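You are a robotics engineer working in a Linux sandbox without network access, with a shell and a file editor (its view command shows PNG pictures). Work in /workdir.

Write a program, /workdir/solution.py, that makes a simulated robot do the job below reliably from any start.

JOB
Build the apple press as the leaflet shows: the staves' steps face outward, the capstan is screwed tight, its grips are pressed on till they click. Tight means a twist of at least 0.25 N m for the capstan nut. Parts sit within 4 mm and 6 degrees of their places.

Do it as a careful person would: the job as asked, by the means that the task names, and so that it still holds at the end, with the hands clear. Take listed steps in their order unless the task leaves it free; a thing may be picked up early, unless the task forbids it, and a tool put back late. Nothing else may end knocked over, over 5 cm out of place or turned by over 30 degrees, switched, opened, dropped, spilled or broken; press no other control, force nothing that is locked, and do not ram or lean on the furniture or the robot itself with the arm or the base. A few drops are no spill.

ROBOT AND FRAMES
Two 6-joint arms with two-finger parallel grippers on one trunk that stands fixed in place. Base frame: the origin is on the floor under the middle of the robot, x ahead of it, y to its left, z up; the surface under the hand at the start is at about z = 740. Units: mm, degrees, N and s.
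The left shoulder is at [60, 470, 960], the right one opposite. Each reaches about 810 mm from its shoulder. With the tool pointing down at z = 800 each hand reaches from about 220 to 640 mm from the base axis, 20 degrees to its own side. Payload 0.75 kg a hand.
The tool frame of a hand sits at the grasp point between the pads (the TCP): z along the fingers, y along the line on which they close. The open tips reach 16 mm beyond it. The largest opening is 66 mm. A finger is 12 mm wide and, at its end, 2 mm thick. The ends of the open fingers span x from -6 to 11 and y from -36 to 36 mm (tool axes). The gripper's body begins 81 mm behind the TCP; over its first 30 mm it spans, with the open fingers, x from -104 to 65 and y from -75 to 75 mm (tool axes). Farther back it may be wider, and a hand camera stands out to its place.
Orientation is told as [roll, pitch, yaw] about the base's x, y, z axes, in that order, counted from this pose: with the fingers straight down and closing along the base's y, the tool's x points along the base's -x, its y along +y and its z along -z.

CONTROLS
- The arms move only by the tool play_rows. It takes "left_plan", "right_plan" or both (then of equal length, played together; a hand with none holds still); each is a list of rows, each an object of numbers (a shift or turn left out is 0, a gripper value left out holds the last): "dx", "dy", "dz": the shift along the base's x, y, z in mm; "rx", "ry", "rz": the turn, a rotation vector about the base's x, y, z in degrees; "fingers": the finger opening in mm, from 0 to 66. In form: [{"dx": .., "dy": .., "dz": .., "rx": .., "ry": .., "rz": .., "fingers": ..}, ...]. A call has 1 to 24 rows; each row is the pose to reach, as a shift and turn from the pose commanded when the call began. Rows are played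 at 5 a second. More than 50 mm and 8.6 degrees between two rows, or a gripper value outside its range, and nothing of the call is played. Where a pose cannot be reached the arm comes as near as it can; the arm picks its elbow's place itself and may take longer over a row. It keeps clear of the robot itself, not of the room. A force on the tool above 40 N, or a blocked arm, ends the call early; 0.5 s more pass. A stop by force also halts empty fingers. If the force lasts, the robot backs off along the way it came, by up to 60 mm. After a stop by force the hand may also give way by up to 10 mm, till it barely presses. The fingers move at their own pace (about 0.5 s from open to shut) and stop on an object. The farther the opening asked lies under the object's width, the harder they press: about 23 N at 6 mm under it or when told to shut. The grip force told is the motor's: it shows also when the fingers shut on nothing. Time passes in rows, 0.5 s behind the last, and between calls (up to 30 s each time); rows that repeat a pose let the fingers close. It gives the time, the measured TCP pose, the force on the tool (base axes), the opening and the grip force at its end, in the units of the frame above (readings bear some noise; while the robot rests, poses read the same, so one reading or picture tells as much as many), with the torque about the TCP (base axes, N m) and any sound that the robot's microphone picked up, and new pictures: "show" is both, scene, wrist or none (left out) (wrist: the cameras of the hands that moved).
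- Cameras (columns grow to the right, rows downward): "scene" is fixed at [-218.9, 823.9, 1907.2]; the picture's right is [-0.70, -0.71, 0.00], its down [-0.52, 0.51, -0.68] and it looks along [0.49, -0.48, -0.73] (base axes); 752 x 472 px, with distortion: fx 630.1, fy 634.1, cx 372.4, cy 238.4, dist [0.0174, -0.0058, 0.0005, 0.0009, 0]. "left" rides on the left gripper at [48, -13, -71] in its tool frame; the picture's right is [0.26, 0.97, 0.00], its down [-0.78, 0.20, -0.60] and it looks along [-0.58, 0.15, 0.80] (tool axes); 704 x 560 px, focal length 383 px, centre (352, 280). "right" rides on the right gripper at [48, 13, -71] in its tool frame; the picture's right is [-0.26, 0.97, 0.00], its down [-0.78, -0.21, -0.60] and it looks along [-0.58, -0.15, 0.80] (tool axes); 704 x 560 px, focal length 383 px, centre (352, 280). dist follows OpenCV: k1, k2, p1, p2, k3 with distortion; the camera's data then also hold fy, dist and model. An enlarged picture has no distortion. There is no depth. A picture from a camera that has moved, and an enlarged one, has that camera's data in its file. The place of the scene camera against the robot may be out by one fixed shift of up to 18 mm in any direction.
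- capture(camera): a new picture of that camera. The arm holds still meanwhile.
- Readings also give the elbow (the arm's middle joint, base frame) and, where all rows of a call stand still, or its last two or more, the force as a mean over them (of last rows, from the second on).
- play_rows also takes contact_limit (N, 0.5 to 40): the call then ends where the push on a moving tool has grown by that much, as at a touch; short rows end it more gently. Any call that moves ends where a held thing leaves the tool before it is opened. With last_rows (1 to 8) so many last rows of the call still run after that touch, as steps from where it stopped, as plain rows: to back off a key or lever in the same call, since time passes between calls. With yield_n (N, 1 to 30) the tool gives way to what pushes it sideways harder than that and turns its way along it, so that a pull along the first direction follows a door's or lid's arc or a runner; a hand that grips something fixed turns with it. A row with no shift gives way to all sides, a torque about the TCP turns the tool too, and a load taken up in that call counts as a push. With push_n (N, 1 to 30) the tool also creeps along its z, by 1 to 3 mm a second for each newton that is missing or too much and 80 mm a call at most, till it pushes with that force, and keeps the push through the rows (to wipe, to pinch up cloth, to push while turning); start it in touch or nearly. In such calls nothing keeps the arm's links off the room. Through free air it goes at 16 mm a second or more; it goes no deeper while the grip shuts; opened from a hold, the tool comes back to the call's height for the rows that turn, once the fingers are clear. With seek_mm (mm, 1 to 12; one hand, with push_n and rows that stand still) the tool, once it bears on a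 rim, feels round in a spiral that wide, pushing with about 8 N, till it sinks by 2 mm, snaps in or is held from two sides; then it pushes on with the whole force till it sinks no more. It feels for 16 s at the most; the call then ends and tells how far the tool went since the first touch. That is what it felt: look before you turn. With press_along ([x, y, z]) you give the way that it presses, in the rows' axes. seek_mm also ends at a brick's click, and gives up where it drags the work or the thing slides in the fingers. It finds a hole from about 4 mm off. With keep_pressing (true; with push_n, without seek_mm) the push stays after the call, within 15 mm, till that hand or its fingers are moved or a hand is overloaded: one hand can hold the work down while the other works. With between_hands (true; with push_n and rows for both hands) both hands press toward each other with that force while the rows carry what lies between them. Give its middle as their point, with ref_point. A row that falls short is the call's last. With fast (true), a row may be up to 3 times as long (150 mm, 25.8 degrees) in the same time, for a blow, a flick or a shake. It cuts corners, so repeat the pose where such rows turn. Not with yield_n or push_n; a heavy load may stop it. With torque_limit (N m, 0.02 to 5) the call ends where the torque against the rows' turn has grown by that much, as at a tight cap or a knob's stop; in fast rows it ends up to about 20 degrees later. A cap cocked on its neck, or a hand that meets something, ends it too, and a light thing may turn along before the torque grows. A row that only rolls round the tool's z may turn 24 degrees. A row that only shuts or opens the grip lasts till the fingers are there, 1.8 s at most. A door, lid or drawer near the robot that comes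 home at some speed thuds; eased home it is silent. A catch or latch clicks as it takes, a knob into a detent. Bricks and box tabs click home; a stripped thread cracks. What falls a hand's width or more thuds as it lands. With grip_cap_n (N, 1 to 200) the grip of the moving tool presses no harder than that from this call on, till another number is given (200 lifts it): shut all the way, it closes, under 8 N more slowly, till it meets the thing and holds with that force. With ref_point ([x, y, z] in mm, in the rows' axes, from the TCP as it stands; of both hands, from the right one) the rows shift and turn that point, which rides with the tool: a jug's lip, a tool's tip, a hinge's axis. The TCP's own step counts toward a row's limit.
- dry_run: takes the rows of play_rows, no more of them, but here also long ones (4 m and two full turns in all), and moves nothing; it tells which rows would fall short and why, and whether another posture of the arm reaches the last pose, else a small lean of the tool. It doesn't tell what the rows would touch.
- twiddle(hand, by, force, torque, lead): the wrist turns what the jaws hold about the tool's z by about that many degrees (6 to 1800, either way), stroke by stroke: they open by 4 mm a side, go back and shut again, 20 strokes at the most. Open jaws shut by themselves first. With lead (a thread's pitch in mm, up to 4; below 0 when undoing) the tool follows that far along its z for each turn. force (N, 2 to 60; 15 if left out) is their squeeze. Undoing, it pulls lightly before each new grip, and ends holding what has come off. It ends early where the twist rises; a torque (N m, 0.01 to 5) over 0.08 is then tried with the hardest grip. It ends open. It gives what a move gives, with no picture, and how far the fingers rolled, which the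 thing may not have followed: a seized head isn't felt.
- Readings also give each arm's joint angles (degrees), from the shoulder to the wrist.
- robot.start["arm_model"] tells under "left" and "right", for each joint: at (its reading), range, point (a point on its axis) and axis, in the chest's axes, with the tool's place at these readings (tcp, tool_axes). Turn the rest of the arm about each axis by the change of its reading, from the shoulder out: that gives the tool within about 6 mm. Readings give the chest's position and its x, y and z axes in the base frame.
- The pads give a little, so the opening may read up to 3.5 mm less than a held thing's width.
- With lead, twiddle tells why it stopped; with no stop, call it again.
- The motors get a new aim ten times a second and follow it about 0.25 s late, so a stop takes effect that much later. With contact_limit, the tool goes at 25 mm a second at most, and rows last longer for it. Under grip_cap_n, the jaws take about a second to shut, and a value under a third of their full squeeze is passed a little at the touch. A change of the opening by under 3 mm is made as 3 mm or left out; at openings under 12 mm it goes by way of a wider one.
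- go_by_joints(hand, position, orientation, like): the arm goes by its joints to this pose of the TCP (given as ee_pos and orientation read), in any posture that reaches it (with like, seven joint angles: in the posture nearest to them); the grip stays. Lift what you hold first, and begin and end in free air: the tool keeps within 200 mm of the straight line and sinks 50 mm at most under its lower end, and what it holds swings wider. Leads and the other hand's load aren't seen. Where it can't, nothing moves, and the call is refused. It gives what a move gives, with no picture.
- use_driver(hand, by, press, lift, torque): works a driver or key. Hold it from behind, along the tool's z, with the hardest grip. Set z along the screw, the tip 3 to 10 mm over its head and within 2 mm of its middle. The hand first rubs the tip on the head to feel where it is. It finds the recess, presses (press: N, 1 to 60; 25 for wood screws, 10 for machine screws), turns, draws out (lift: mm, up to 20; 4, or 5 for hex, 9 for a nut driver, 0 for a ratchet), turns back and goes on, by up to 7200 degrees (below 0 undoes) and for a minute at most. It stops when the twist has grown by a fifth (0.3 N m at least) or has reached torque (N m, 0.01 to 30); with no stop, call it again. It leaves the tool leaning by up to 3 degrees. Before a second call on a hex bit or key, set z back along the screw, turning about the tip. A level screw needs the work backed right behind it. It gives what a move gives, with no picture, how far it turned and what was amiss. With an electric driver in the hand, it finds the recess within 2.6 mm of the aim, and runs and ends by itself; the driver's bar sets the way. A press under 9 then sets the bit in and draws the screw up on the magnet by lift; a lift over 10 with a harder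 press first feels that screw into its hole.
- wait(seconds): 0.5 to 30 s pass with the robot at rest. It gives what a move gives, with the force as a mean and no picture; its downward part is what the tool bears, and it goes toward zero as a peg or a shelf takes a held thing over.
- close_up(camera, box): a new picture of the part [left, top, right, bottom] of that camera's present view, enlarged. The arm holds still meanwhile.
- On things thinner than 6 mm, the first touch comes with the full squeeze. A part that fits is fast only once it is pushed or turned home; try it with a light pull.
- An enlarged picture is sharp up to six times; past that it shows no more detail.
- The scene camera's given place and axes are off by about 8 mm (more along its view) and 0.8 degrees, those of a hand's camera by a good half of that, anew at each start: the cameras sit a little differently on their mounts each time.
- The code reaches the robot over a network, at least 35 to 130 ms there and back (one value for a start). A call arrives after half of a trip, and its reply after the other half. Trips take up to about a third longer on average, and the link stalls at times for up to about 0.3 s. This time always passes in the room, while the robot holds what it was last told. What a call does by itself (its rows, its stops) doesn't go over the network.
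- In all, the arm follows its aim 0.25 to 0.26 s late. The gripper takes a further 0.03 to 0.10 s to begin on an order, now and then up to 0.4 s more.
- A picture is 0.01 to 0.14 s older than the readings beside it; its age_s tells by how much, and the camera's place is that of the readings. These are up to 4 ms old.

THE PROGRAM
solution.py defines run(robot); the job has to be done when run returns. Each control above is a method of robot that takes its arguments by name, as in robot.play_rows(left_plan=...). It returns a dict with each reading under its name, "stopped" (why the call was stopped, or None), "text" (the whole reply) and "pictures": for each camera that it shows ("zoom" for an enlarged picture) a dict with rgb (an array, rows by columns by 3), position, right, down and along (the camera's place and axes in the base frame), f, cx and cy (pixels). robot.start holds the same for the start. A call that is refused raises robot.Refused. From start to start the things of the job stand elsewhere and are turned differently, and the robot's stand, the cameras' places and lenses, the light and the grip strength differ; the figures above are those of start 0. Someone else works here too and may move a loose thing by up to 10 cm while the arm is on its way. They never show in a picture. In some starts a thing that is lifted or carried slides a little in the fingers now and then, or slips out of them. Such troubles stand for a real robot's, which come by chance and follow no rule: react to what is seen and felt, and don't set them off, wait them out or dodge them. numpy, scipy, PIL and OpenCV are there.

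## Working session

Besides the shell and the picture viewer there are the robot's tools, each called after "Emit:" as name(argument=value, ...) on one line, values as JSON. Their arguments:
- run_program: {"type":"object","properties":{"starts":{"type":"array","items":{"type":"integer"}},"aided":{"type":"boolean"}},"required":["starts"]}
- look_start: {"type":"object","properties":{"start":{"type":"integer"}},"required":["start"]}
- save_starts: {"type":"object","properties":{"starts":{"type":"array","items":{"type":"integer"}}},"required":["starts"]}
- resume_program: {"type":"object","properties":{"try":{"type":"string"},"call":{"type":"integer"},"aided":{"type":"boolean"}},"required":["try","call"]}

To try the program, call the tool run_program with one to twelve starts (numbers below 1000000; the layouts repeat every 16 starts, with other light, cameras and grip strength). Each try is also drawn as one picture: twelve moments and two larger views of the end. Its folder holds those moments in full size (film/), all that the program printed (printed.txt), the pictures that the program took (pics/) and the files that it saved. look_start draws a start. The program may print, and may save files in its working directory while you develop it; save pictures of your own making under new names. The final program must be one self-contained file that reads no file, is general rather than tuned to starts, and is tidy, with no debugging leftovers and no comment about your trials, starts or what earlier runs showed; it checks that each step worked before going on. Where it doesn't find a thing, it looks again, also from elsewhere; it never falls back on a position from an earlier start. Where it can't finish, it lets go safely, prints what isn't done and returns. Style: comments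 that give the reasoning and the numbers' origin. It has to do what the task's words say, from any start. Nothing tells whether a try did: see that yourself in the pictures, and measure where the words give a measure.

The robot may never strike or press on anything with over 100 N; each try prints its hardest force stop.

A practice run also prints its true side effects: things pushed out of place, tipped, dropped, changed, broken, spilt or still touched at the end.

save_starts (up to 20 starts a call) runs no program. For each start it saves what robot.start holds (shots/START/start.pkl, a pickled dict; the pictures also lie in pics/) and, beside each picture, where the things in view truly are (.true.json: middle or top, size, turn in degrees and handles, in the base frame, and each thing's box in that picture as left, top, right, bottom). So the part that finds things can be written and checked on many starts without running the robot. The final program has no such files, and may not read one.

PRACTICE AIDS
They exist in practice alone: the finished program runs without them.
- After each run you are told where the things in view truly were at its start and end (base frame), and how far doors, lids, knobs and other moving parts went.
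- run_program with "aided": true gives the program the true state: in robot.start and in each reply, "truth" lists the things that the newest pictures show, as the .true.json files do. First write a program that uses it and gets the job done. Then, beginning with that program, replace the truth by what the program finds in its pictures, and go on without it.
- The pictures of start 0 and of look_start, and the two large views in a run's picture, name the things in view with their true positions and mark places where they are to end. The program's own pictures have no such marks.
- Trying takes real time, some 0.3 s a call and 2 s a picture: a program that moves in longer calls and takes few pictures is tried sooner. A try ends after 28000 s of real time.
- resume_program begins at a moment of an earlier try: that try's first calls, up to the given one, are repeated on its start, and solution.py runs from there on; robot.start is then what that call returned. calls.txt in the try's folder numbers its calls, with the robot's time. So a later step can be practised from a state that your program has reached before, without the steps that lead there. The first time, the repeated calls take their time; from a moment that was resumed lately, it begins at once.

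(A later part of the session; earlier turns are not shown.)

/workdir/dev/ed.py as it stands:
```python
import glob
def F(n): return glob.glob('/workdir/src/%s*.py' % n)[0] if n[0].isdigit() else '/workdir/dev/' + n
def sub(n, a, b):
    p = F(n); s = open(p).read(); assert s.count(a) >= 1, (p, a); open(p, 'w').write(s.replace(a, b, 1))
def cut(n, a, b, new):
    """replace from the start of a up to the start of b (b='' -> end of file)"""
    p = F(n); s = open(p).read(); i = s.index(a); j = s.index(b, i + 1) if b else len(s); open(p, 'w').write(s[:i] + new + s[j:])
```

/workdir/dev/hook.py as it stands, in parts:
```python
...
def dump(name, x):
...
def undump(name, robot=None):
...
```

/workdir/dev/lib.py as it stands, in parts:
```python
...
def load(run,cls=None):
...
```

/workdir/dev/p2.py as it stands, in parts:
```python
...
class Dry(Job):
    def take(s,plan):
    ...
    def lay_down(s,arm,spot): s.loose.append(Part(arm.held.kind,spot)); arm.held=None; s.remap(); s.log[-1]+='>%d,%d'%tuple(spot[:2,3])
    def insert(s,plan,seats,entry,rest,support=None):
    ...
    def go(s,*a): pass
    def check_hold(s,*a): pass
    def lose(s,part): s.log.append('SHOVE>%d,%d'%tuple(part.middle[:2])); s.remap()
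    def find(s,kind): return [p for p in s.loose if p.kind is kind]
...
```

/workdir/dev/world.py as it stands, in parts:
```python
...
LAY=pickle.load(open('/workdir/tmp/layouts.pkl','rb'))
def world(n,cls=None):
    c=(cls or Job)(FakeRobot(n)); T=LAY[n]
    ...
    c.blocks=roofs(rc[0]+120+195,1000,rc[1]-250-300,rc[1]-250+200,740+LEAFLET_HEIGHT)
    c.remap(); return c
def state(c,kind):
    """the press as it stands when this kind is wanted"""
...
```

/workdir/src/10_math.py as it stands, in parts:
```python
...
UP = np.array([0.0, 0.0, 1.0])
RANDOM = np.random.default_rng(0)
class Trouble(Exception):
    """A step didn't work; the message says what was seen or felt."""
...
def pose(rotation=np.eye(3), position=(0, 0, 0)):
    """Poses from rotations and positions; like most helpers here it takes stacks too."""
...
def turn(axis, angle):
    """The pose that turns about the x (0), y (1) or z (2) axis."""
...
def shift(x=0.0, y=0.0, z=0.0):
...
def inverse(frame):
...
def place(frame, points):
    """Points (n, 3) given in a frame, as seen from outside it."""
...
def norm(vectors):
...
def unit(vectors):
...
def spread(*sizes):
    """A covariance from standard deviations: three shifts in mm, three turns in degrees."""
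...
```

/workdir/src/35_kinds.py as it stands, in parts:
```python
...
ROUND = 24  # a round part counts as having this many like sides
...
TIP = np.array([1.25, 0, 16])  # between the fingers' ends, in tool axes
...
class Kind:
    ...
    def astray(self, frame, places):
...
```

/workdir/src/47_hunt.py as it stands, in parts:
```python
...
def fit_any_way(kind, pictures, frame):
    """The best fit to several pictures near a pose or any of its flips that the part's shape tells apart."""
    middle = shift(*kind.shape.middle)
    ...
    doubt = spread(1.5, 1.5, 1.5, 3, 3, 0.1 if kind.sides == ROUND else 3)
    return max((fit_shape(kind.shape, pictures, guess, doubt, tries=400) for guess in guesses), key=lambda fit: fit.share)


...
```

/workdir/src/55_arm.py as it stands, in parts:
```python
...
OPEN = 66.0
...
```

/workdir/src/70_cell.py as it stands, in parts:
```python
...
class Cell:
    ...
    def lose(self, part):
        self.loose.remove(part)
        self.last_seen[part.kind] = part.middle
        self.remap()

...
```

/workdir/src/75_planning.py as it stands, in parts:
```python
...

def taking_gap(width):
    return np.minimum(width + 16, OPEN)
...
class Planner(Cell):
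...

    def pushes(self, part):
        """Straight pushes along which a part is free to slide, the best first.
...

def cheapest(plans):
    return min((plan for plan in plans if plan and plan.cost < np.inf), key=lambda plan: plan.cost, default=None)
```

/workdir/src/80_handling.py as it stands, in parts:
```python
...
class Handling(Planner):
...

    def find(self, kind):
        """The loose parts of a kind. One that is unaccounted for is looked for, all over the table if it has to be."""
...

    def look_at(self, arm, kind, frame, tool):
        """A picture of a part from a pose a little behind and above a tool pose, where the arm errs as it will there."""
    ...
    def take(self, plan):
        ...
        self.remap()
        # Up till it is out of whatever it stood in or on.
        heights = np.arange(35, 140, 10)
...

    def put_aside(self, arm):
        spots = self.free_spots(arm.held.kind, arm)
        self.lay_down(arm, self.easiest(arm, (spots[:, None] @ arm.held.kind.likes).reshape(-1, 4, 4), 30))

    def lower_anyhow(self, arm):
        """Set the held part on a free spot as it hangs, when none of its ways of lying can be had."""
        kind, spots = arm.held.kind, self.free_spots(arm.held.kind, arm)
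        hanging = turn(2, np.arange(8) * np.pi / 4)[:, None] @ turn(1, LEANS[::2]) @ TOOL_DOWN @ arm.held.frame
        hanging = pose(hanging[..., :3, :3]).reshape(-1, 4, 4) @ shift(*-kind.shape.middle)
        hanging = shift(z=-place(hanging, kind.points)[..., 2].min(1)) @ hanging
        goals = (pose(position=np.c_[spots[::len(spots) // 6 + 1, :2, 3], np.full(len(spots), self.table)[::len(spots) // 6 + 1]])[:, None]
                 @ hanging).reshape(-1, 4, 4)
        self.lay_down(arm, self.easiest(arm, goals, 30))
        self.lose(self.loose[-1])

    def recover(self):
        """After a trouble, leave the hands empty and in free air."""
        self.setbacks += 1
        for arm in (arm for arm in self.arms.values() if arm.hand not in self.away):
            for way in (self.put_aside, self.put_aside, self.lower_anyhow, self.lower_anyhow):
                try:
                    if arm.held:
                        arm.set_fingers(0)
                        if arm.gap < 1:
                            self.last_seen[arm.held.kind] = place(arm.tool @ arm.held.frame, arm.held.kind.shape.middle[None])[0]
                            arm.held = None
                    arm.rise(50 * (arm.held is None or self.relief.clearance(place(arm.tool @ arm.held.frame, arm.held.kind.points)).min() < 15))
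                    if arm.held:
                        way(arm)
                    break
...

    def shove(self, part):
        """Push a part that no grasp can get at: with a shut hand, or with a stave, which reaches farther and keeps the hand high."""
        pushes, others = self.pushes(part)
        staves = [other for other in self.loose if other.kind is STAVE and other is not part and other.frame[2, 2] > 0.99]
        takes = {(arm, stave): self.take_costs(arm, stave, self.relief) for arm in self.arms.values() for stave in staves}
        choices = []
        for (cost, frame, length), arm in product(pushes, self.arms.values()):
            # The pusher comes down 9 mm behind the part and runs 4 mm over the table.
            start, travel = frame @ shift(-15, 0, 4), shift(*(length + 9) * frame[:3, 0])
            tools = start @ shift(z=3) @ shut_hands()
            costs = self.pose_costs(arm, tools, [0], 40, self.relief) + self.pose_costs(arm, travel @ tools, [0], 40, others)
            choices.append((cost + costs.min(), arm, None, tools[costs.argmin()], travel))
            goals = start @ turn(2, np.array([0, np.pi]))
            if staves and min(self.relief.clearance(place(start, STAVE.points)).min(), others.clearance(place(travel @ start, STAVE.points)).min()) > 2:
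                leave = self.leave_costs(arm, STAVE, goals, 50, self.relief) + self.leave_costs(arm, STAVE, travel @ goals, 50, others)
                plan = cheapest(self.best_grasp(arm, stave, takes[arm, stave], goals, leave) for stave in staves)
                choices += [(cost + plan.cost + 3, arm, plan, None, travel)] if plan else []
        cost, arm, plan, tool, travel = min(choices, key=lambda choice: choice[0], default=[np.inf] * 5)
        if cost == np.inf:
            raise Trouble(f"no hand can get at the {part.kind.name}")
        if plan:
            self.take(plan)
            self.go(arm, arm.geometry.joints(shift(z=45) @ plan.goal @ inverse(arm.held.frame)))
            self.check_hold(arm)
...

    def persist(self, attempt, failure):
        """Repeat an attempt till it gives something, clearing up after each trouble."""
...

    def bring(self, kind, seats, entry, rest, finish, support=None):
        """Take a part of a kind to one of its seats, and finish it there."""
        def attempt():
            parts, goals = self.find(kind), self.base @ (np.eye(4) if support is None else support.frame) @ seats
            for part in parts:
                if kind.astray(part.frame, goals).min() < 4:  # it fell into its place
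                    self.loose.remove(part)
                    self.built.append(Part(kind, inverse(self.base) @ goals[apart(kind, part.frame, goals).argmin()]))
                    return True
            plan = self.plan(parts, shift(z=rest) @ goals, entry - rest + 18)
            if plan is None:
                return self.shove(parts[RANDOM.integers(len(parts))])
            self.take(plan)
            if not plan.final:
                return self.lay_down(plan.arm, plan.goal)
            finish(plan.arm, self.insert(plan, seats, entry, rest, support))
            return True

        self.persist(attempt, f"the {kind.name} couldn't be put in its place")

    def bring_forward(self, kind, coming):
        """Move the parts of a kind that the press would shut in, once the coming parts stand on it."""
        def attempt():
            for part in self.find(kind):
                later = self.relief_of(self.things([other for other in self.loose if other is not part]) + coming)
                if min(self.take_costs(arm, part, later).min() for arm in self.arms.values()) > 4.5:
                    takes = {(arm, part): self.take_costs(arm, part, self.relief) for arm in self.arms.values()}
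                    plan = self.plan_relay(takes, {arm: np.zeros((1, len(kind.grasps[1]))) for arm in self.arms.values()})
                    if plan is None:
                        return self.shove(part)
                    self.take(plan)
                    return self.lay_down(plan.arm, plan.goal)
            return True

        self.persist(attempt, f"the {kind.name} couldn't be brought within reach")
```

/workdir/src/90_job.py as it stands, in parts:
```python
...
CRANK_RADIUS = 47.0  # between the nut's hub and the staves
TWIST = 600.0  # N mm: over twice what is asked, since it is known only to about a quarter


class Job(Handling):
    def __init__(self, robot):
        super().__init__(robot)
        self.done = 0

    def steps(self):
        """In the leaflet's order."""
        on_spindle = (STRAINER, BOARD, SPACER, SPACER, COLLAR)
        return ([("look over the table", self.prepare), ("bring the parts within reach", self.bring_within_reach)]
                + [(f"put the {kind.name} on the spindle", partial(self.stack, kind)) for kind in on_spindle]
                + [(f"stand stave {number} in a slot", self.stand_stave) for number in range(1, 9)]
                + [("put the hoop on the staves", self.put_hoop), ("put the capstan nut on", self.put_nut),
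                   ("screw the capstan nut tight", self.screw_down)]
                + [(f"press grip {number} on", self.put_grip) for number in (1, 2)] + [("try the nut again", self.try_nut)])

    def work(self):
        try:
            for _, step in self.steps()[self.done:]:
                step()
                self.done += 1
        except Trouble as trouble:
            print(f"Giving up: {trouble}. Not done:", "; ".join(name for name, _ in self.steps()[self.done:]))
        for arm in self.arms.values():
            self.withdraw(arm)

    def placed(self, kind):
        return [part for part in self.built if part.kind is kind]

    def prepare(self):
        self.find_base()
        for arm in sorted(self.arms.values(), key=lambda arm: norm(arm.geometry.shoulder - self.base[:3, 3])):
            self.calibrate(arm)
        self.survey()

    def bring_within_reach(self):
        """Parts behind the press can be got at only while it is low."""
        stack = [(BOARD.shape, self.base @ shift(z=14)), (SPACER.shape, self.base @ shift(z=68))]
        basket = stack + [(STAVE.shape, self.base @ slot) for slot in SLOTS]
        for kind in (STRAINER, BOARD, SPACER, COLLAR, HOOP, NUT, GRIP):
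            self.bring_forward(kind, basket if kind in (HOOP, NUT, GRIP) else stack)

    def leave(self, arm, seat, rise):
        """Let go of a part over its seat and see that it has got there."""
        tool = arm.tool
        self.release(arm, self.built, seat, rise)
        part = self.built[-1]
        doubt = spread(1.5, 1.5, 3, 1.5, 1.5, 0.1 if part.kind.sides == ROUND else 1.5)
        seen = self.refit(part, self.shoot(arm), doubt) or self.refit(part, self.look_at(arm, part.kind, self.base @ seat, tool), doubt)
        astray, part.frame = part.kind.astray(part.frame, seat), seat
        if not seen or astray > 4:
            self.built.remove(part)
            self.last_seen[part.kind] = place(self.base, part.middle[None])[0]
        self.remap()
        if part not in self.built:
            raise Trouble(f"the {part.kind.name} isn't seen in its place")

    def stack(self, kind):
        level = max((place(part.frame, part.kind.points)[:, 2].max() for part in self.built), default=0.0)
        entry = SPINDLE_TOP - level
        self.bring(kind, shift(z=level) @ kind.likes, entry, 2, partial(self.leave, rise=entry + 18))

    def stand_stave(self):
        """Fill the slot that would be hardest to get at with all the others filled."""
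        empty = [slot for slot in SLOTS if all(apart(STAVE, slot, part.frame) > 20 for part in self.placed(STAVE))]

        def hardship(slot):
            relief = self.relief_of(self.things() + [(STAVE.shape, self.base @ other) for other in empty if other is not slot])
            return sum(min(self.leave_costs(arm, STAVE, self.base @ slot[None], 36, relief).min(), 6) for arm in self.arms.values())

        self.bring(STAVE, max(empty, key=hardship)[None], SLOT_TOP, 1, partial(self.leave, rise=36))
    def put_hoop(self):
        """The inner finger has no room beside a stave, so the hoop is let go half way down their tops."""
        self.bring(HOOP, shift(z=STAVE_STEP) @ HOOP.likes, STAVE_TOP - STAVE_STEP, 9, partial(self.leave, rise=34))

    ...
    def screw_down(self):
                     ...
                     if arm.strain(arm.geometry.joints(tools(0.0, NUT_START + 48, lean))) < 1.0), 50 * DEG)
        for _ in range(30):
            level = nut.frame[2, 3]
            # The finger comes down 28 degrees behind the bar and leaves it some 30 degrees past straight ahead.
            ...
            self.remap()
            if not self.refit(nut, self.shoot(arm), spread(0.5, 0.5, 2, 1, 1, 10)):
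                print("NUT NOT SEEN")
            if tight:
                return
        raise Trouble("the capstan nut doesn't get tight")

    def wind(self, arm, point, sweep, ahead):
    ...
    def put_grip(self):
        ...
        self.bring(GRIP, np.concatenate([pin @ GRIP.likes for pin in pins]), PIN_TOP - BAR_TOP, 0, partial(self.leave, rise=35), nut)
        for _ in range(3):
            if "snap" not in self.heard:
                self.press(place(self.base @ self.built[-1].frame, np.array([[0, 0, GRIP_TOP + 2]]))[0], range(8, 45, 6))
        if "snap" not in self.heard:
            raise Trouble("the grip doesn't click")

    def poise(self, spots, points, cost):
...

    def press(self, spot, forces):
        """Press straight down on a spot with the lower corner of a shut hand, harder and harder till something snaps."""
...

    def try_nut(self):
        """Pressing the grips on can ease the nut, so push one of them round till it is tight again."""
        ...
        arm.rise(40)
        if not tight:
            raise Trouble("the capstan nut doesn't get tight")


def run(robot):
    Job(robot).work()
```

```bash
cd /workdir; cat > /tmp/e.py <<'E'
from ed import *
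cut('75','    def pushes(self, part):','def cheapest','''    def pushes(self, part, others):
        """Straight pushes along which a part is free to slide among the others, the best first.

        Each is its cost, a frame at the part's back with x along the push, and its length. A
        push that ends out of any grasp's reach is worth the more, the nearer it comes to a shoulder.
        """
        points, (low, high), result = place(part.frame, part.kind.points), self.area, []
        for bearing, length in product(np.arange(16) * np.pi / 8, (35, 70, 110)):
            frame = shift(*part.middle[:2], points[:, 2].min()) @ turn(2, bearing)
            swept = points + np.linspace(0, length, 12)[1:, None, None] * frame[:3, 0]
            # What lies under the bowl's rim already may slide on under it.
            free = swept[..., 2] + 2 > np.where(points[:, 2] + 2 > others.height(points, 3), others.height(swept, 3), 0)
            if free.all() and (swept[..., :2] > low + 25).all() and (swept[..., :2] < high).all():
                moved, local = Part(part.kind, shift(*length * frame[:3, 0]) @ part.frame), place(inverse(frame), points)
                cost = min(min(self.take_costs(arm, moved, others).min(), 6 + norm(moved.middle - arm.geometry.shoulder) / 50)
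                           for arm in self.arms.values())
                result.append((cost + length / 70 + RANDOM.uniform(0, 0.5), frame @ shift(local[abs(local[:, 1]) < 22, 0].min()), length))
        return sorted(result, key=lambda push: push[0])

    def plan_shove(self, part):
        """The best push for a part that no grasp can get at; None if there is none.

        It is made with a shut hand, or with a stave, which reaches farther and keeps the hand high.
        """
        others, best = self.relief_of(self.things([part])), None
        staves = [other for other in self.loose if other.kind is STAVE and other is not part and other.frame[2, 2] > 0.99]
        takes = {(arm, stave): self.take_costs(arm, stave, self.relief) for arm in self.arms.values() for stave in staves}
        for (cost, frame, length), arm, back in product(self.pushes(part, others), self.arms.values(), (14, 26)):
            if best and best.cost < cost + 1:
                break
            # The pusher comes down behind the part, farther if it has to lean over it, and runs a little over the table.
            start, travel = frame @ shift(-back, 0, 4), shift(*(length + back - 6) * frame[:3, 0])
            tools = start @ shift(z=3) @ shut_hands()
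            costs = self.pose_costs(arm, tools, [0], 40, self.relief) + self.pose_costs(arm, travel @ tools, [0], 40, others)
            best = cheapest([best, Shove(cost + back / 20 + costs.min(), arm, tools[costs.argmin()], travel)])
            goals = (start @ shift(y=np.array([-12, 0, 12]))[:, None] @ turn(2, np.array([0, np.pi]))).reshape(-1, 4, 4)
            goals = goals[np.minimum(self.relief.clearance(place(goals, STAVE.points)),
                                     others.clearance(place(travel @ goals, STAVE.points))).min(1) > 2]
            if staves and len(goals):
                leave = self.leave_costs(arm, STAVE, goals, 50, self.relief) + self.leave_costs(arm, STAVE, travel @ goals, 50, others)
                for stave in staves:
                    grasp = self.best_grasp(arm, stave, takes[arm, stave], goals, leave)
                    best = cheapest([best, Shove(cost + back / 20 + grasp.cost + 3, arm, grasp.goal, travel, grasp)])
        return best


''')
sub('75','def taking_gap(width):','''class Shove:
    """A plan to push a part: who does it, from which pose of the tool, and by which shift; with a grasp, that pose is the held thing's."""

    def __init__(self, cost, arm, start, travel, grasp=None):
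        self.cost, self.arm, self.start, self.travel, self.grasp = cost, arm, start, travel, grasp


def taking_gap(width):''')
cut('80','    def shove(self, part):','    def persist(','''    def shove(self, part):
        plan = self.plan_shove(part)
        if plan is None:
            raise Trouble(f"no hand can get at the {part.kind.name}")
        arm, tool = plan.arm, plan.start
        if plan.grasp:
            self.take(plan.grasp)
            self.go(arm, arm.geometry.joints(shift(z=45) @ plan.start @ inverse(arm.held.frame)))
            self.check_hold(arm)
            tool = plan.start @ inverse(arm.held.frame)
        else:
            self.go(arm, arm.geometry.joints(shift(z=40) @ tool), 0)
        arm.slide(tool, 5)
        arm.settle(tool, TIP, 2.0, 2)
        part.frame = plan.travel @ part.frame
        self.lose(part)
        arm.slide(plan.travel @ tool, 4, free=False)
        arm.slide(shift(*-8 * unit(plan.travel[:3, 3])) @ arm.tool, 4, free=False)
        arm.rise(45)
        if plan.grasp:
            self.put_aside(arm)

''')
sub('80','plan = self.plan(parts, shift(z=rest) @ goals, entry - rest + 18)','plan = self.plan(parts, shift(z=rest + 1) @ goals, entry - rest + 18)')
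sub('90','STAVE_TOP - STAVE_STEP, 9,','STAVE_TOP - STAVE_STEP, 10,')
sub('world.py',"    c.remap(); return c\ndef state","""    if n in BLOCKS: c.blocks=BLOCKS[n].moved(shift(*(c.base[:2,3]-BASES[n])))
    c.remap(); return c
def state""")
sub('world.py',"def world(","""BLOCKS,BASES={},{}
for n,(f,b) in pickle.load(open('/workdir/tmp/blocks.pkl','rb')).items(): BLOCKS[n]=roofs(*f); BASES[n]=b
def world(""")
E
dev/x /tmp/e.py; cat src/20_mesh.py; cat > dev/blocks.py <<'E'
from lib import *
out={}
for d in sorted(glob.glob('/workdir/runs/03[5-9]_*')+glob.glob('/workdir/runs/04*')):
    f=sorted(glob.glob(d+'/ck_00*.pkl'))
    if not f: continue
    try: c=undump(f[0])
    except Exception as e: print(d,e); continue
    if c.rack is None: continue
    F=c.blocks.faces; lo,hi=F.min(1),F.max(1)
    out[int(d.split('start')[1])%16]=((lo[:,0],hi[:,0],lo[:,1],hi[:,1],hi[:,2]),c.base[:2,3])
print(sorted(out)); pickle.dump(out,open('/workdir/tmp/blocks.pkl','wb'))
E
dev/x blocks.py
```

```text
# ---------------------------------------------------------------- shapes

class Shape:
    """A surface of flat four-sided faces, with sample points along its edges.

    Each sample has its place, the edge's direction and the outward normals of the faces
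    to the edge's left and right.
    """

    def __init__(self, faces, edges):
        self.faces, self.edges = faces, edges
        self.normals = face_normals(faces)
        corners = faces.reshape(-1, 3)
        self.middle = (corners.min(0) + corners.max(0)) / 2
        self.radius = norm(corners - self.middle).max()

    def __add__(self, other):
        return Shape(np.concatenate([self.faces, other.faces]), np.concatenate([self.edges, other.edges]))

    def moved(self, frame):
        edges = self.edges @ frame[:3, :3].T
        edges[:, 0] += frame[:3, 3]
        return Shape(place(frame, self.faces), edges)

    def mirrored(self):
        """The mirror image in y."""
        return Shape(self.faces[:, ::-1] * [1, -1, 1], self.edges[:, [0, 1, 3, 2]] * [1, -1, 1])

    def around(self, count):
        """Copies at even steps round the z axis."""
        return sum((self.moved(turn(2, k * 2 * np.pi / count)) for k in range(1, count)), self)

    def without_edges(self, test=lambda points: np.ones(len(points), bool)):
        return Shape(self.faces, self.edges[~test(self.edges[:, 0])])

    def surface(self, spacing):
        """Points all over the surface and their normals, about so far apart."""
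        points, normals = [], []
        for (a, b, c, d), normal in zip(self.faces, self.normals):
            u = np.linspace(0, 1, int(max(norm(b - a), norm(c - d)) / spacing) + 2)[:, None, None]
            v = np.linspace(0, 1, int(max(norm(d - a), norm(c - b)) / spacing) + 2)[None, :, None]
            points.append(((a + (b - a) * u) * (1 - v) + (d + (c - d) * u) * v).reshape(-1, 3))
            normals.append(np.tile(normal, (len(points[-1]), 1)))
        points, normals = np.concatenate(points), np.concatenate(normals)
        keep = np.unique(np.round(points / (0.7 * spacing)), axis=0, return_index=True)[1]
        return points[keep], normals[keep]

    def hides(self, eye, points, depth=0.6):
        """Which points lie behind a face, by more than depth, as seen from the eye."""
        hidden = np.zeros(len(points), bool)
        rays, to_middle = points - eye, self.middle - eye
        along = np.clip(rays @ to_middle / dot(rays, rays), 0, 1)
        near = norm(rays * along[:, None] - to_middle) < self.radius
        if near.any():
            height = dot(self.normals, eye - self.faces[:, 0])
            corners = (self.faces[height > 0] - eye).astype(np.float32)
            rays = rays[near].astype(np.float32)
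            through = rays @ self.normals[height > 0].T + height[height > 0] < -depth
            for k in range(4):
                through &= rays @ np.cross(corners[:, k], corners[:, k - 1]).T >= 0
            hidden[near] = through.any(1)
        return hidden


def face_normals(faces):
    return unit(np.cross(faces[..., 2, :] - faces[..., 0, :], faces[..., 3, :] - faces[..., 1, :]))


def loft(rings, spacing=4.0):
    """The skin over rings of corners. Rings run anticlockwise and follow each other upward."""
    rings = np.array(rings, float)
    ahead = np.roll(rings, -1, 1)
    faces = np.stack([rings[:-1], ahead[:-1], ahead[1:], rings[1:]], 2)
    normals = face_normals(faces)
    lines = [(rings[:-1], rings[1:], np.roll(normals, 1, 1), normals),
             (rings[1:-1], ahead[1:-1], normals[1:], normals[:-1])]
    if np.allclose(rings[0], rings[-1]):
        lines.append((rings[:1], ahead[:1], normals[:1], normals[-1:]))
    edges = []
    for line in lines:
        for start, end, left, right in zip(*(np.reshape(item, (-1, 3)) for item in line)):
            length = norm(end - start)
            if length > 0.5 and left @ right < 0.9999 and norm(left) * norm(right) > 0.5:
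                count = int(length / spacing + (0.3 if length < 1.6 and abs(end - start)[2] > 0.1 else 1))
                edges += [(start + (end - start) * (k + 0.5) / count, unit(end - start), left, right)
                          for k in range(count)]
    return Shape(faces[norm(normals) > 0.5], np.array(edges))


def lathe(profile, sides=32, spacing=4.0):
    """A turned shape from (radius, height) pairs. With few sides, radius is to the flats."""
    angles = (np.arange(sides) + 0.5) * 2 * np.pi / sides
    scale = 1 / np.cos(np.pi / sides)
    return loft([np.c_[r * scale * np.cos(angles), r * scale * np.sin(angles), np.full(sides, z)]
                 for r, z in profile], spacing)


def stack(levels, spacing=4.0):
    """A closed shape through level rectangles (x from, x to, y from, y to, z), lowest first."""
    rings = [np.array([(x0, y0, z), (x1, y0, z), (x1, y1, z), (x0, y1, z)], float) for x0, x1, y0, y1, z in levels]
    return loft([np.tile(rings[0].mean(0), (4, 1))] + rings + [np.tile(rings[-1].mean(0), (4, 1))], spacing)


def box(x0, x1, y0, y1, z0, z1):
    return stack([(x0, x1, y0, y1, z0), (x0, x1, y0, y1, z1)])


def roofs(x0, x1, y0, y1, z):
    """Level rectangles, as many as the arguments hold, to stand for blocks in a height map."""
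    x0, x1, y0, y1, z = np.broadcast_arrays(*np.atleast_1d(x0, x1, y0, y1, z))
    return Shape(np.array([(x0, y0, z), (x1, y0, z), (x1, y1, z), (x0, y1, z)], float).transpose(2, 0, 1), np.zeros((0, 4, 3)))
[0, 1, 2, 3, 4, 5, 6, 7, 8, 9, 11]
```

```bash
cd /workdir; (timeout 550 dev/x p2.py 8 9 035_start8 > /tmp/a.txt 2>&1 &) ; timeout 500 dev/x p2.py 5 6 11 13; sleep 10; cat /tmp/a.txt
```

```text
5 19s plaR2.4 boaR2.1 bloR1.6 bloR1.8 colR2.5 staL6.9>366,-88 staR3.7 staL1.3 staL3.9>366,-88 staR1.2 staL1.0 staL3.9>366,-88 staR1.1 staL1.1 staL2.2 staL1.9 hooL2.5 nutR1.6 griR1.2 griR1.5 
6 27s SHOVE>691,-222 plaR2.1 boaR1.8 bloR0.8 bloR1.3 colR2.3 staL4.3 staL1.3 staL3.6>316,-138 staR0.8 staL3.5>316,-138 staR0.7 staL1.1 staL1.1 staR1.4 staL1.6 hooL2.4 nutR0.9 griR1.0 griR4.8>329,-206 griR1.2 
11 19s staL3.0 SHOVE>554,-35>481,506 plaR4.7 boaR3.0 bloL0.8 bloL1.1 colR7.4>279,4 colL1.9 staL1.4 staL1.0 staL0.7 staL0.6 staL0.8 staL1.6 staL1.4 staL2.3 hooL2.0 nutR1.7 griR1.2 griR3.7>282,-7 griL0.8 
no hand can get at the capstan grip
13 4s FAIL bring the parts within reach
8 20s staR2.5 SHOVE>641,-211>531,-383 plaR2.1 boaR1.9 bloR1.0 bloR1.0 colR2.2 staR2.6 staL5.6>366,-188 staR2.4 staR2.1 staL4.5>366,-188 staR0.9 staL4.7>392,-233 staR1.6 staL1.4 staR1.4 staL2.7 hooL3.4 nutR0.9 griR1.2 griR4.2>473,-294 griR1.2 
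9 22s staL2.1 SHOVE>640,10>471,696 plaL2.1 boaL3.1 bloL0.9 bloR3.4>338,-6 bloL0.7 colL3.2 staL1.1 staL1.2 staL0.8 staL0.7 staL0.7 staL0.9 staL1.2 staL1.3 hooL1.8 nutR4.8>383,-6 nutL0.8 griR2.3 griR4.3>316,73 griL1.2 
035_start8 19s staR3.6 SHOVE>649,-198>464,-582 plaR2.1 boaR1.9 bloR0.9 bloR1.0 colR2.2 staR2.2 staL3.3 staL2.2 staL8.9>374,-237 staR2.1 staL5.3>374,-177 staR1.0 staL1.3 staR1.3 staL2.2 hooL3.3 nutR0.9 griR1.2 griR4.7>492,-452 griR1.2 
```

```bash
cd /workdir; grep -B4 -A1 "left the tool \[" runs/03[57]*/printed.txt | cut -c1-200 | sed 's/runs\///; s/\/printed.txt//' | grep -v "fit approach\|fit <gen"
```

```text
(no output)
```

```bash
cd /workdir; grep -B3 "play_rows the held" runs/03[57]*/printed.txt | cut -c1-200 | sed 's/runs\///; s/\/printed.txt//' | grep -v "fit approach\|fit <gen"; cat > /tmp/e.py <<'E'
from lib import *
for f in sorted(glob.glob('/workdir/runs/03[57]*/log.pkl')):
    L=undump(f)
    for i,e in enumerate(L):
        if e['r'].get('stopped') and 'held' in e['r']['stopped']:
            h='left' if 'left_plan' in e['kw'] else 'right'
            print(f[14:25],e['n'],len(e['kw'][h+'_plan']),L[i-1]['r'].get(h+'_ee_pos'),e['r'][h+'_ee_pos'],e['r'][h+'_finger_gap'],e['r'].get('heard'),L[i+1]['r'].get('heard'),round(e['r']['time']-L[i-1]['r'].get('time',0),1))
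E
dev/x /tmp/e.py
```

```text
035_start5/ 214 10 [470.6, 395.0, 843.9] [470.1, 395.1, 879.8] 0.0 None None 2.5
035_start8/ 706 24 [466.8, 370.5, 795.7] [487.5, 260.6, 858.9] 0.0 None None 4.4
037_start32 400 10 [297.1, 358.1, 855.7] [296.8, 358.5, 880.1] 0.0 None None 2.5
037_start32 449 10 [296.9, 354.7, 852.4] [296.9, 354.6, 879.6] 0.0 None None 2.4
037_start34 130 24 [318.0, -90.2, 790.5] [454.5, -31.3, 951.3] 0.0 None None 4.1
```

```bash
cd /workdir; cat > /tmp/e.py <<'E'
from ed import *
# ---- handling
cut('80','    def find(self, kind):','    def look_at(','''    def find(self, kind, every=False):
        """The loose parts of a kind. A lost one is looked for nearby; all over the table too, if no other is left or every one is wanted."""
        def known():
            return [part for part in self.loose if part.kind is kind]

        while self.missing()[kind] and kind in self.last_seen and self.search(kind, (110, 220)):
            pass
        while self.missing()[kind] and (every or not known()) and self.search(kind, (110, 300, 1000)):
            pass
        self.last_seen.pop(kind, None)
        if not known():
            raise Trouble(f"the {kind.name} isn't to be found")
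        return known()

''')
cut('80','    def put_aside(self, arm):','    def shove(self, part):','''    def put_aside(self, arm):
        """Set the held part on a free spot, in one of its ways of lying or else at whatever slant the hand can manage."""
        kind, spots = arm.held.kind, self.free_spots(arm.held.kind, arm)
        try:
            goal = self.easiest(arm, (spots[:, None] @ kind.likes).reshape(-1, 4, 4), 30)
        except Trouble:
            hanging = pose((shut_hands()[::7] @ arm.held.frame)[:, :3, :3]) @ shift(*-kind.shape.middle)
            hanging = shift(z=-place(hanging, kind.points)[..., 2].min(1)) @ hanging
            floors = shift(*np.unique(place(spots, kind.shape.middle[None])[:, 0, :2].round(-1), axis=0).T, self.table)
            goal = self.easiest(arm, (floors[:, None] @ hanging).reshape(-1, 4, 4), 30)
        self.lay_down(arm, goal)
        if not kind.is_level(goal):  # it topples
            self.lose(self.loose[-1])

    def recover(self):
        """After a trouble, leave the hands empty and in free air."""
        for arm in (arm for arm in self.arms.values() if arm.hand not in self.away):
            if arm.held:
                arm.set_fingers(0)
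                if arm.gap < 1:
                    self.last_seen[arm.held.kind] = Part(arm.held.kind, arm.tool @ arm.held.frame).middle
                    arm.held = None
            if arm.held:
                self.lift_clear(arm)
                self.put_aside(arm)
            elif self.bodies[arm.hand].clearance(self.relief, arm.joints[None], arm.gap)[0] < 15:
                arm.rise(40)

''')
cut('80','        # Up till it is out of whatever','    def check_hold(','''        self.lift_clear(arm)

    def lift_clear(self, arm):
        """Go straight up till the held part is out of whatever it stood in or on."""
        heights = np.arange(35, 140, 10)
        points = place(shift(z=heights) @ arm.tool @ arm.held.frame, arm.held.kind.points)
        arm.rise(heights[np.argmax(self.relief.clearance(points).min(1) > 2)], 6)

''')
cut('80','    def persist(self','','''    def bring(self, kind, seats, entry, rest, finish, support=None):
        """Take a part of a kind to one of its seats, by way of pushes and spots on the table if need be, and finish it there."""
        for _ in range(6):
            parts, goals = self.find(kind), self.base @ (np.eye(4) if support is None else support.frame) @ seats
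            for part in parts:
                if kind.astray(part.frame, goals).min() < 4:  # it fell into its place
                    self.loose.remove(part)
                    self.built.append(Part(kind, inverse(self.base) @ goals[apart(kind, part.frame, goals).argmin()]))
                    return
            plan = self.plan(parts, shift(z=rest + 1) @ goals, entry - rest + 18)
            if plan is None:
                self.shove(parts[RANDOM.integers(len(parts))])
                continue
            self.take(plan)
            if plan.final:
                finish(plan.arm, self.insert(plan, seats, entry, rest, support))
                return
            self.lay_down(plan.arm, plan.goal)
        raise Trouble(f"no grasp gets the {kind.name} to its place")

    def bring_forward(self, kind, coming):
        """Move the parts of a kind that the press would shut in, once the coming parts stand on it."""
        def shut_in(part):
            later = self.relief_of(self.things([other for other in self.loose if other is not part]) + coming)
            return min(self.take_costs(arm, part, later).min() for arm in self.arms.values()) > 4.5

        for _ in range(5):
            part = next(filter(shut_in, self.find(kind, every=True)), None)
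            if part is None:
                break
            takes = {(arm, part): self.take_costs(arm, part, self.relief) for arm in self.arms.values()}
            if plan := self.plan_relay(takes, {arm: np.zeros((1, len(kind.grasps[1]))) for arm in self.arms.values()}):
                self.take(plan)
                self.lay_down(plan.arm, plan.goal)
            else:
                self.shove(part)
''')
# ---- job
cut('90','class Job(Handling):','    def placed(self, kind):','''class Job(Handling):
    def __init__(self, robot):
        super().__init__(robot)
        self.within_reach = self.tight = self.tried = False
        self.clicked = 0

    def todo(self):
        """The steps that remain, in the leaflet's order, each with its name."""
        lacking = Counter(PARTS) - Counter(part.kind for part in self.built)
        steps = [(self.rack is None, "look over the table", self.prepare),
                 (not self.within_reach, "bring the parts within reach", self.bring_within_reach),
                 *[(lacking[kind], f"put the {kind.name} on the spindle", partial(self.stack, kind))
                   for kind in (STRAINER, BOARD, SPACER, COLLAR)],
                 (lacking[STAVE], "stand a stave in a slot", self.stand_stave),
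                 (lacking[HOOP], "put the hoop on the staves", self.put_hoop),
                 (lacking[NUT], "put the capstan nut on the spindle", self.put_nut),
                 (not self.tight, "screw the capstan nut tight", self.screw_down),
                 (len(self.placed(GRIP)) - self.clicked, "press the grip on till it clicks", self.press_grip),
                 (lacking[GRIP], "put a grip on the capstan", self.put_grip),
                 (not self.tried, "try the nut with the grips on", self.try_nut)]
        return [(name, step) for count, name, step in steps for _ in range(count)]

    def work(self):
        """Always take the first step that isn't done, so that what has come undone is made good."""
        troubles, upset = Counter(), False
        while (todo := self.todo()) and troubles[len(todo)] < PATIENCE:
            (name, step), self.setbacks = todo[0], troubles[len(todo)]
            try:
                if upset:
                    self.recover()
                upset = False
                step()
            except (Trouble, self.robot.Refused) as trouble:
                print(f"Trying to {name}: {trouble}.")
                troubles[len(todo)] += 1
                upset = True
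        self.stand_clear()
        print("Not done: " + "; ".join(name for name, _ in todo) + "." if todo else "The press is built.")

    def stand_clear(self):
        """Set down what is held and take the hands away. A part that can't be set down stays held, since it would fall."""
        for _ in range(4):
            try:
                self.recover()
                for arm in self.arms.values():
                    self.withdraw(arm)
                return
            except (Trouble, self.robot.Refused) as trouble:
                print(f"Trying to take the hands away: {trouble}.")

''')
sub('90',"known only to about a quarter\n","known only to about a quarter\nPATIENCE = 14  # troubles in one step, before the job is given up\n")
cut('90','        for kind in (STRAINER, BOARD, SPACER, COLLAR, HOOP, NUT, GRIP):','    def stack(self, kind):','''        for kind in (STRAINER, BOARD, SPACER, COLLAR, HOOP, NUT, GRIP):
            if self.setbacks < PATIENCE / 2:  # else each part gets another chance when its turn comes
                self.bring_forward(kind, basket if kind in (HOOP, NUT, GRIP) else stack)
        self.within_reach = True

    def leave(self, arm, seat, rise):
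        """Let go of a part over its seat and see that it has got there, the right way round."""
        tool, kind = arm.tool, arm.held.kind
        try:
            self.release(arm, self.built, seat, rise)
            doubt = spread(1.5, 1.5, 3, 1.5, 1.5, 0.1 if kind.sides == ROUND else 1.5)
            pictures = [self.shoot(arm)]
            if not self.refit(self.built[-1], pictures[0], doubt) or self.flipped(self.built[-1], pictures):
                pictures.append(self.look_at(arm, kind, self.base @ seat, tool))
                if not self.refit(self.built[-1], pictures[1], doubt) or self.flipped(self.built[-1], pictures):
                    raise Trouble(f"the {kind.name} isn't seen in its place")
            if kind.astray(self.built[-1].frame, seat) > 4:
                raise Trouble(f"the {kind.name} doesn't sit in its place")
            self.built[-1].frame = seat
            self.remap()
        except Trouble:
            if not arm.held:
                self.lose(self.built[-1])
            raise

    def flipped(self, part, pictures):
        frame = self.base @ part.frame
        pictures = [picture.covered(self.things([part])) for picture in pictures]
        return len(part.kind.flips) > 1 and part.kind.astray(fit_any_way(part.kind, pictures, frame).frame, frame) > 8

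''')
sub('90','''            if not self.refit(nut, self.shoot(arm), spread(0.5, 0.5, 2, 1, 1, 10)):
                print("NUT NOT SEEN")
            if tight:
                return
        raise Trouble("the capstan nut doesn't get tight")
''','''            self.sight_nut(arm, self.shoot(arm), 10)
            if tight:
                self.tight = True
                return
        raise Trouble("the capstan nut doesn't get tight")

    def sight_nut(self, arm, picture, degrees):
        """Measure how far the nut has been turned; if it isn't where it was thought to be, from elsewhere and at any turn."""
        nut = self.placed(NUT)[0]
        if picture and self.refit(nut, picture, spread(0.5, 0.5, 2, 1, 1, degrees)):
            return
        for _ in range(3):
            self.go(arm, self.nearest(arm, vantage_points(arm, place(self.base, nut.middle[None]), (200, 300), (45, 80))), OPEN)
            if self.refit(nut, self.shoot(arm), spread(0.7, 0.7, 3, 1.5, 1.5, 45)):
                return
        if nut.frame[2, 3] > NUT_START - 2 * PITCH:  # any lower, the thread holds it
            self.lose(nut)
        raise Trouble("the capstan nut isn't seen on the spindle")
''')
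sub('90','''        for _ in range(30):
            level = nut.frame[2, 3]''','''        if self.setbacks:
            self.sight_nut(arm, None, 45)
        for _ in range(30):
            level = nut.frame[2, 3]''')
sub('90','''        for _ in range(3):
            if "snap" not in self.heard:
                self.press(place(self.base @ self.built[-1].frame, np.array([[0, 0, GRIP_TOP + 2]]))[0], range(8, 45, 6))
        if "snap" not in self.heard:
            raise Trouble("the grip doesn't click")
''','''
    def press_grip(self):
        """Press straight down on the grip with the lower corner of a shut hand, harder and harder till it snaps."""
        grip = self.placed(GRIP)[-1]
        if "snap" not in self.heard:
            spot = place(self.base @ grip.frame, np.array([[0, 0, GRIP_TOP + 8]]))
            arm, corner = self.poise(spot, lambda leans: TIP - np.outer(np.sign(leans), [6, 0, 0]), lambda arm: np.zeros(1))
            with suppress(Stopped):
                arm.slide(shift(z=-9) @ arm.tool, 2, free=False)
                for force in range(8, 45, 6):
                    if "snap" not in self.heard:
                        arm.push(corner, -force * UP)
            arm.rise(30)
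            if "snap" not in self.heard:
                self.sight_nut(arm, None, 5)
                if not self.refit(grip, self.look_at(arm, GRIP, self.base @ grip.frame, arm.tool), spread(2.5, 2.5, 2, 2, 2, 0.1)):
                    self.lose(grip)
                raise Trouble("the grip doesn't click")
        self.clicked += 1
''')
cut('90','    def press(self, spot, forces):','    def try_nut(','')
sub('90','''        if not tight:
            raise Trouble("the capstan nut doesn't get tight")


def run''','''        if not tight:
            raise Trouble("the capstan nut doesn't get tight")
        self.tried = True


def run''')
sub('70','''        self.loose.remove(part)
        self.last_seen[part.kind] = part.middle
        self.remap()''','''        """Forget a part that isn't where it was thought to be, but for a place to look for it."""
        if part in self.built:
            self.built.remove(part)
            self.last_seen[part.kind] = place(self.base, part.middle[None])[0]
        else:
            self.loose.remove(part)
            self.last_seen[part.kind] = part.middle
        self.remap()''')
sub('47','''    return max((fit_shape(kind.shape, pictures, guess, doubt, tries=400) for guess in guesses), key=lambda fit: fit.share)''',
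'''    fits = [fit_shape(kind.shape, pictures, guess, doubt, tries=400) for guess in guesses]
    return max(fits, key=lambda fit: fit.share + 0.03 * (fit is fits[0]))''')
sub('47','that the part\'s shape tells apart."""','that the part\'s shape tells apart; a flip has to fit clearly better."""')
E
dev/x /tmp/e.py; sed -n '/def put_grip/,$p' src/90_job.py
```

```text
    def put_grip(self):
        """The fingers slip at about 18 N, less than a grip may need, so it is set on its pin and pressed from above."""
        nut = self.placed(NUT)[0]
        pins = [pin for pin in shift(np.array([PIN_RADIUS, -PIN_RADIUS]), 0, BAR_TOP)
                if all(norm((nut.frame @ pin - grip.frame)[:3, 3]) > 20 for grip in self.placed(GRIP))]
        self.heard.clear()
        self.bring(GRIP, np.concatenate([pin @ GRIP.likes for pin in pins]), PIN_TOP - BAR_TOP, 0, partial(self.leave, rise=35), nut)

    def press_grip(self):
        """Press straight down on the grip with the lower corner of a shut hand, harder and harder till it snaps."""
        grip = self.placed(GRIP)[-1]
        if "snap" not in self.heard:
            spot = place(self.base @ grip.frame, np.array([[0, 0, GRIP_TOP + 8]]))
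            arm, corner = self.poise(spot, lambda leans: TIP - np.outer(np.sign(leans), [6, 0, 0]), lambda arm: np.zeros(1))
            with suppress(Stopped):
                arm.slide(shift(z=-9) @ arm.tool, 2, free=False)
                for force in range(8, 45, 6):
                    if "snap" not in self.heard:
                        arm.push(corner, -force * UP)
            arm.rise(30)
            if "snap" not in self.heard:
                self.sight_nut(arm, None, 5)
                if not self.refit(grip, self.look_at(arm, GRIP, self.base @ grip.frame, arm.tool), spread(2.5, 2.5, 2, 2, 2, 0.1)):
                    self.lose(grip)
                raise Trouble("the grip doesn't click")
        self.clicked += 1

    def poise(self, spots, points, cost):
        """Bring a point of a shut hand to one of these spots, from above, in the least awkward way; gives the arm and the point.

        The point may depend on the hand's lean; the cost is a further one, per arm and spot.
        """
        leans = np.tile(LEANS, ROUND)
        points = points(leans)
        tools = shift(*spots.T)[:, None] @ shut_hands() @ shift(*(TIP - points).T)
        costs = {arm: self.pose_costs(arm, tools, [0], 30, self.relief) + abs(leans) + cost(arm)[:, None] for arm in self.arms.values()}
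        arm = min(costs, key=lambda arm: costs[arm].min())
        if costs[arm].min() == np.inf:
            raise Trouble("no hand can get there")
        spot, way = np.unravel_index(costs[arm].argmin(), tools.shape[:2])
        self.go(arm, arm.geometry.joints(shift(z=30) @ tools[spot, way]), 0)
        arm.slide(tools[spot, way], 5)
        arm.settle(tools[spot, way], points[way], 1.0)
        return arm, points[way]

    def try_nut(self):
        """Pressing the grips on can ease the nut, so push one of them round till it is tight again."""
        frame = self.base @ self.placed(NUT)[0].frame
        spots = place(frame @ NUT.likes @ turn(2, 24 * DEG), np.array([[PIN_RADIUS, 0, BAR_TOP + 14]]))[:, 0]
        spokes = unit(spots - frame[:3, 3])
        # A push across the arm's reach is the one that is felt best.
        arm, _ = self.poise(spots, lambda leans: np.tile(TIP, (len(leans), 1)),
                            lambda arm: 1 - abs(spokes @ unit(frame[:3, 3] - arm.geometry.shoulder)))
        start = arm.tool
        tight = self.wind(arm, TIP, 35 * DEG, 8 * DEG)
        arm.slide(start, 4, free=False)
        arm.rise(40)
        if not tight:
            raise Trouble("the capstan nut doesn't get tight")
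        self.tried = True


def run(robot):
    Job(robot).work()
```

```bash
cd /workdir; grep -E "^==|refit |down|snap|wind" runs/034_start0/printed.txt | tail -22 | cut -c1-150; grep -A12 "put the capstan nut\|put the hoop" runs/035_start1/printed.txt | grep -E "^==|refit |down"| cut -c1-150; grep -hE "^==|     refit " runs/037_start32/printed.txt | cut -c1-110 | head -40
```

```text
== #729 t=0 cpu=1 try the nut again
    #745 wind True
== #400 t=1018 cpu=57 put the hoop on the staves
    #419 down [-0.2  0.   7.4] gap 3.5
== #422 t=1066 cpu=59 put the capstan nut on
    #444 down [0.9 0.4 0.3] gap 7.4
     fit refit capstan nut 0.73/266 [1.  0.2 0.1] [ 0.2 -0.2 -0.8]
     refit True [  1.    0.2 114.1] yaw 59.2 [-0.2 -0.2]
== #0 t=0 cpu=1 look over the table
== #59 t=175 cpu=23 put the strainer plate on the spindle
     refit False [0. 0. 0.] yaw 30.0 [0. 0.]
     refit True [ 0.2 -1.9 -1.7] yaw 30.0 [-0.1  0.6]
== #85 t=335 cpu=65 put the pressing board on the spindle
     refit True [ 0.1 -0.  14.6] yaw -45.0 [-0.1 -0.3]
== #110 t=410 cpu=69 put the spacer block on the spindle
     refit True [-0.1 -0.3 41.5] yaw -60.0 [-0.4  0.5]
== #128 t=461 cpu=71 put the spacer block on the spindle
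     refit True [ 0.8  0.9 67.2] yaw -135.0 [0.  0.2]
== #169 t=578 cpu=76 put the thrust collar on the spindle
     refit True [-0.4  0.  93.6] yaw -150.0 [0.1 0.3]
== #210 t=698 cpu=80 stand stave 1 in a slot
     refit True [ 47.  -46.4  -0.1] yaw -45.2 [-0.   0.2]
== #233 t=759 cpu=85 stand stave 2 in a slot
     refit True [65.8 -0.1  0.2] yaw 0.0 [ 0.2 -0.3]
== #277 t=859 cpu=89 stand stave 3 in a slot
     refit True [47.1 46.5 -0.2] yaw 44.9 [-0.1  0.2]
== #299 t=913 cpu=91 stand stave 4 in a slot
     refit True [-46.6  46.6   0.1] yaw 134.7 [0.1 0. ]
== #320 t=961 cpu=94 stand stave 5 in a slot
     refit True [-0.1 66.7 -0.2] yaw 90.2 [0. 0.]
== #343 t=1020 cpu=96 stand stave 6 in a slot
     refit True [-66.1   0.7   0.4] yaw 179.8 [ 0.1 -0.2]
== #366 t=1080 cpu=100 stand stave 7 in a slot
     refit True [  0.4 -65.6   0.5] yaw -90.1 [ 0.1 -0. ]
== #391 t=1150 cpu=105 stand stave 8 in a slot
```

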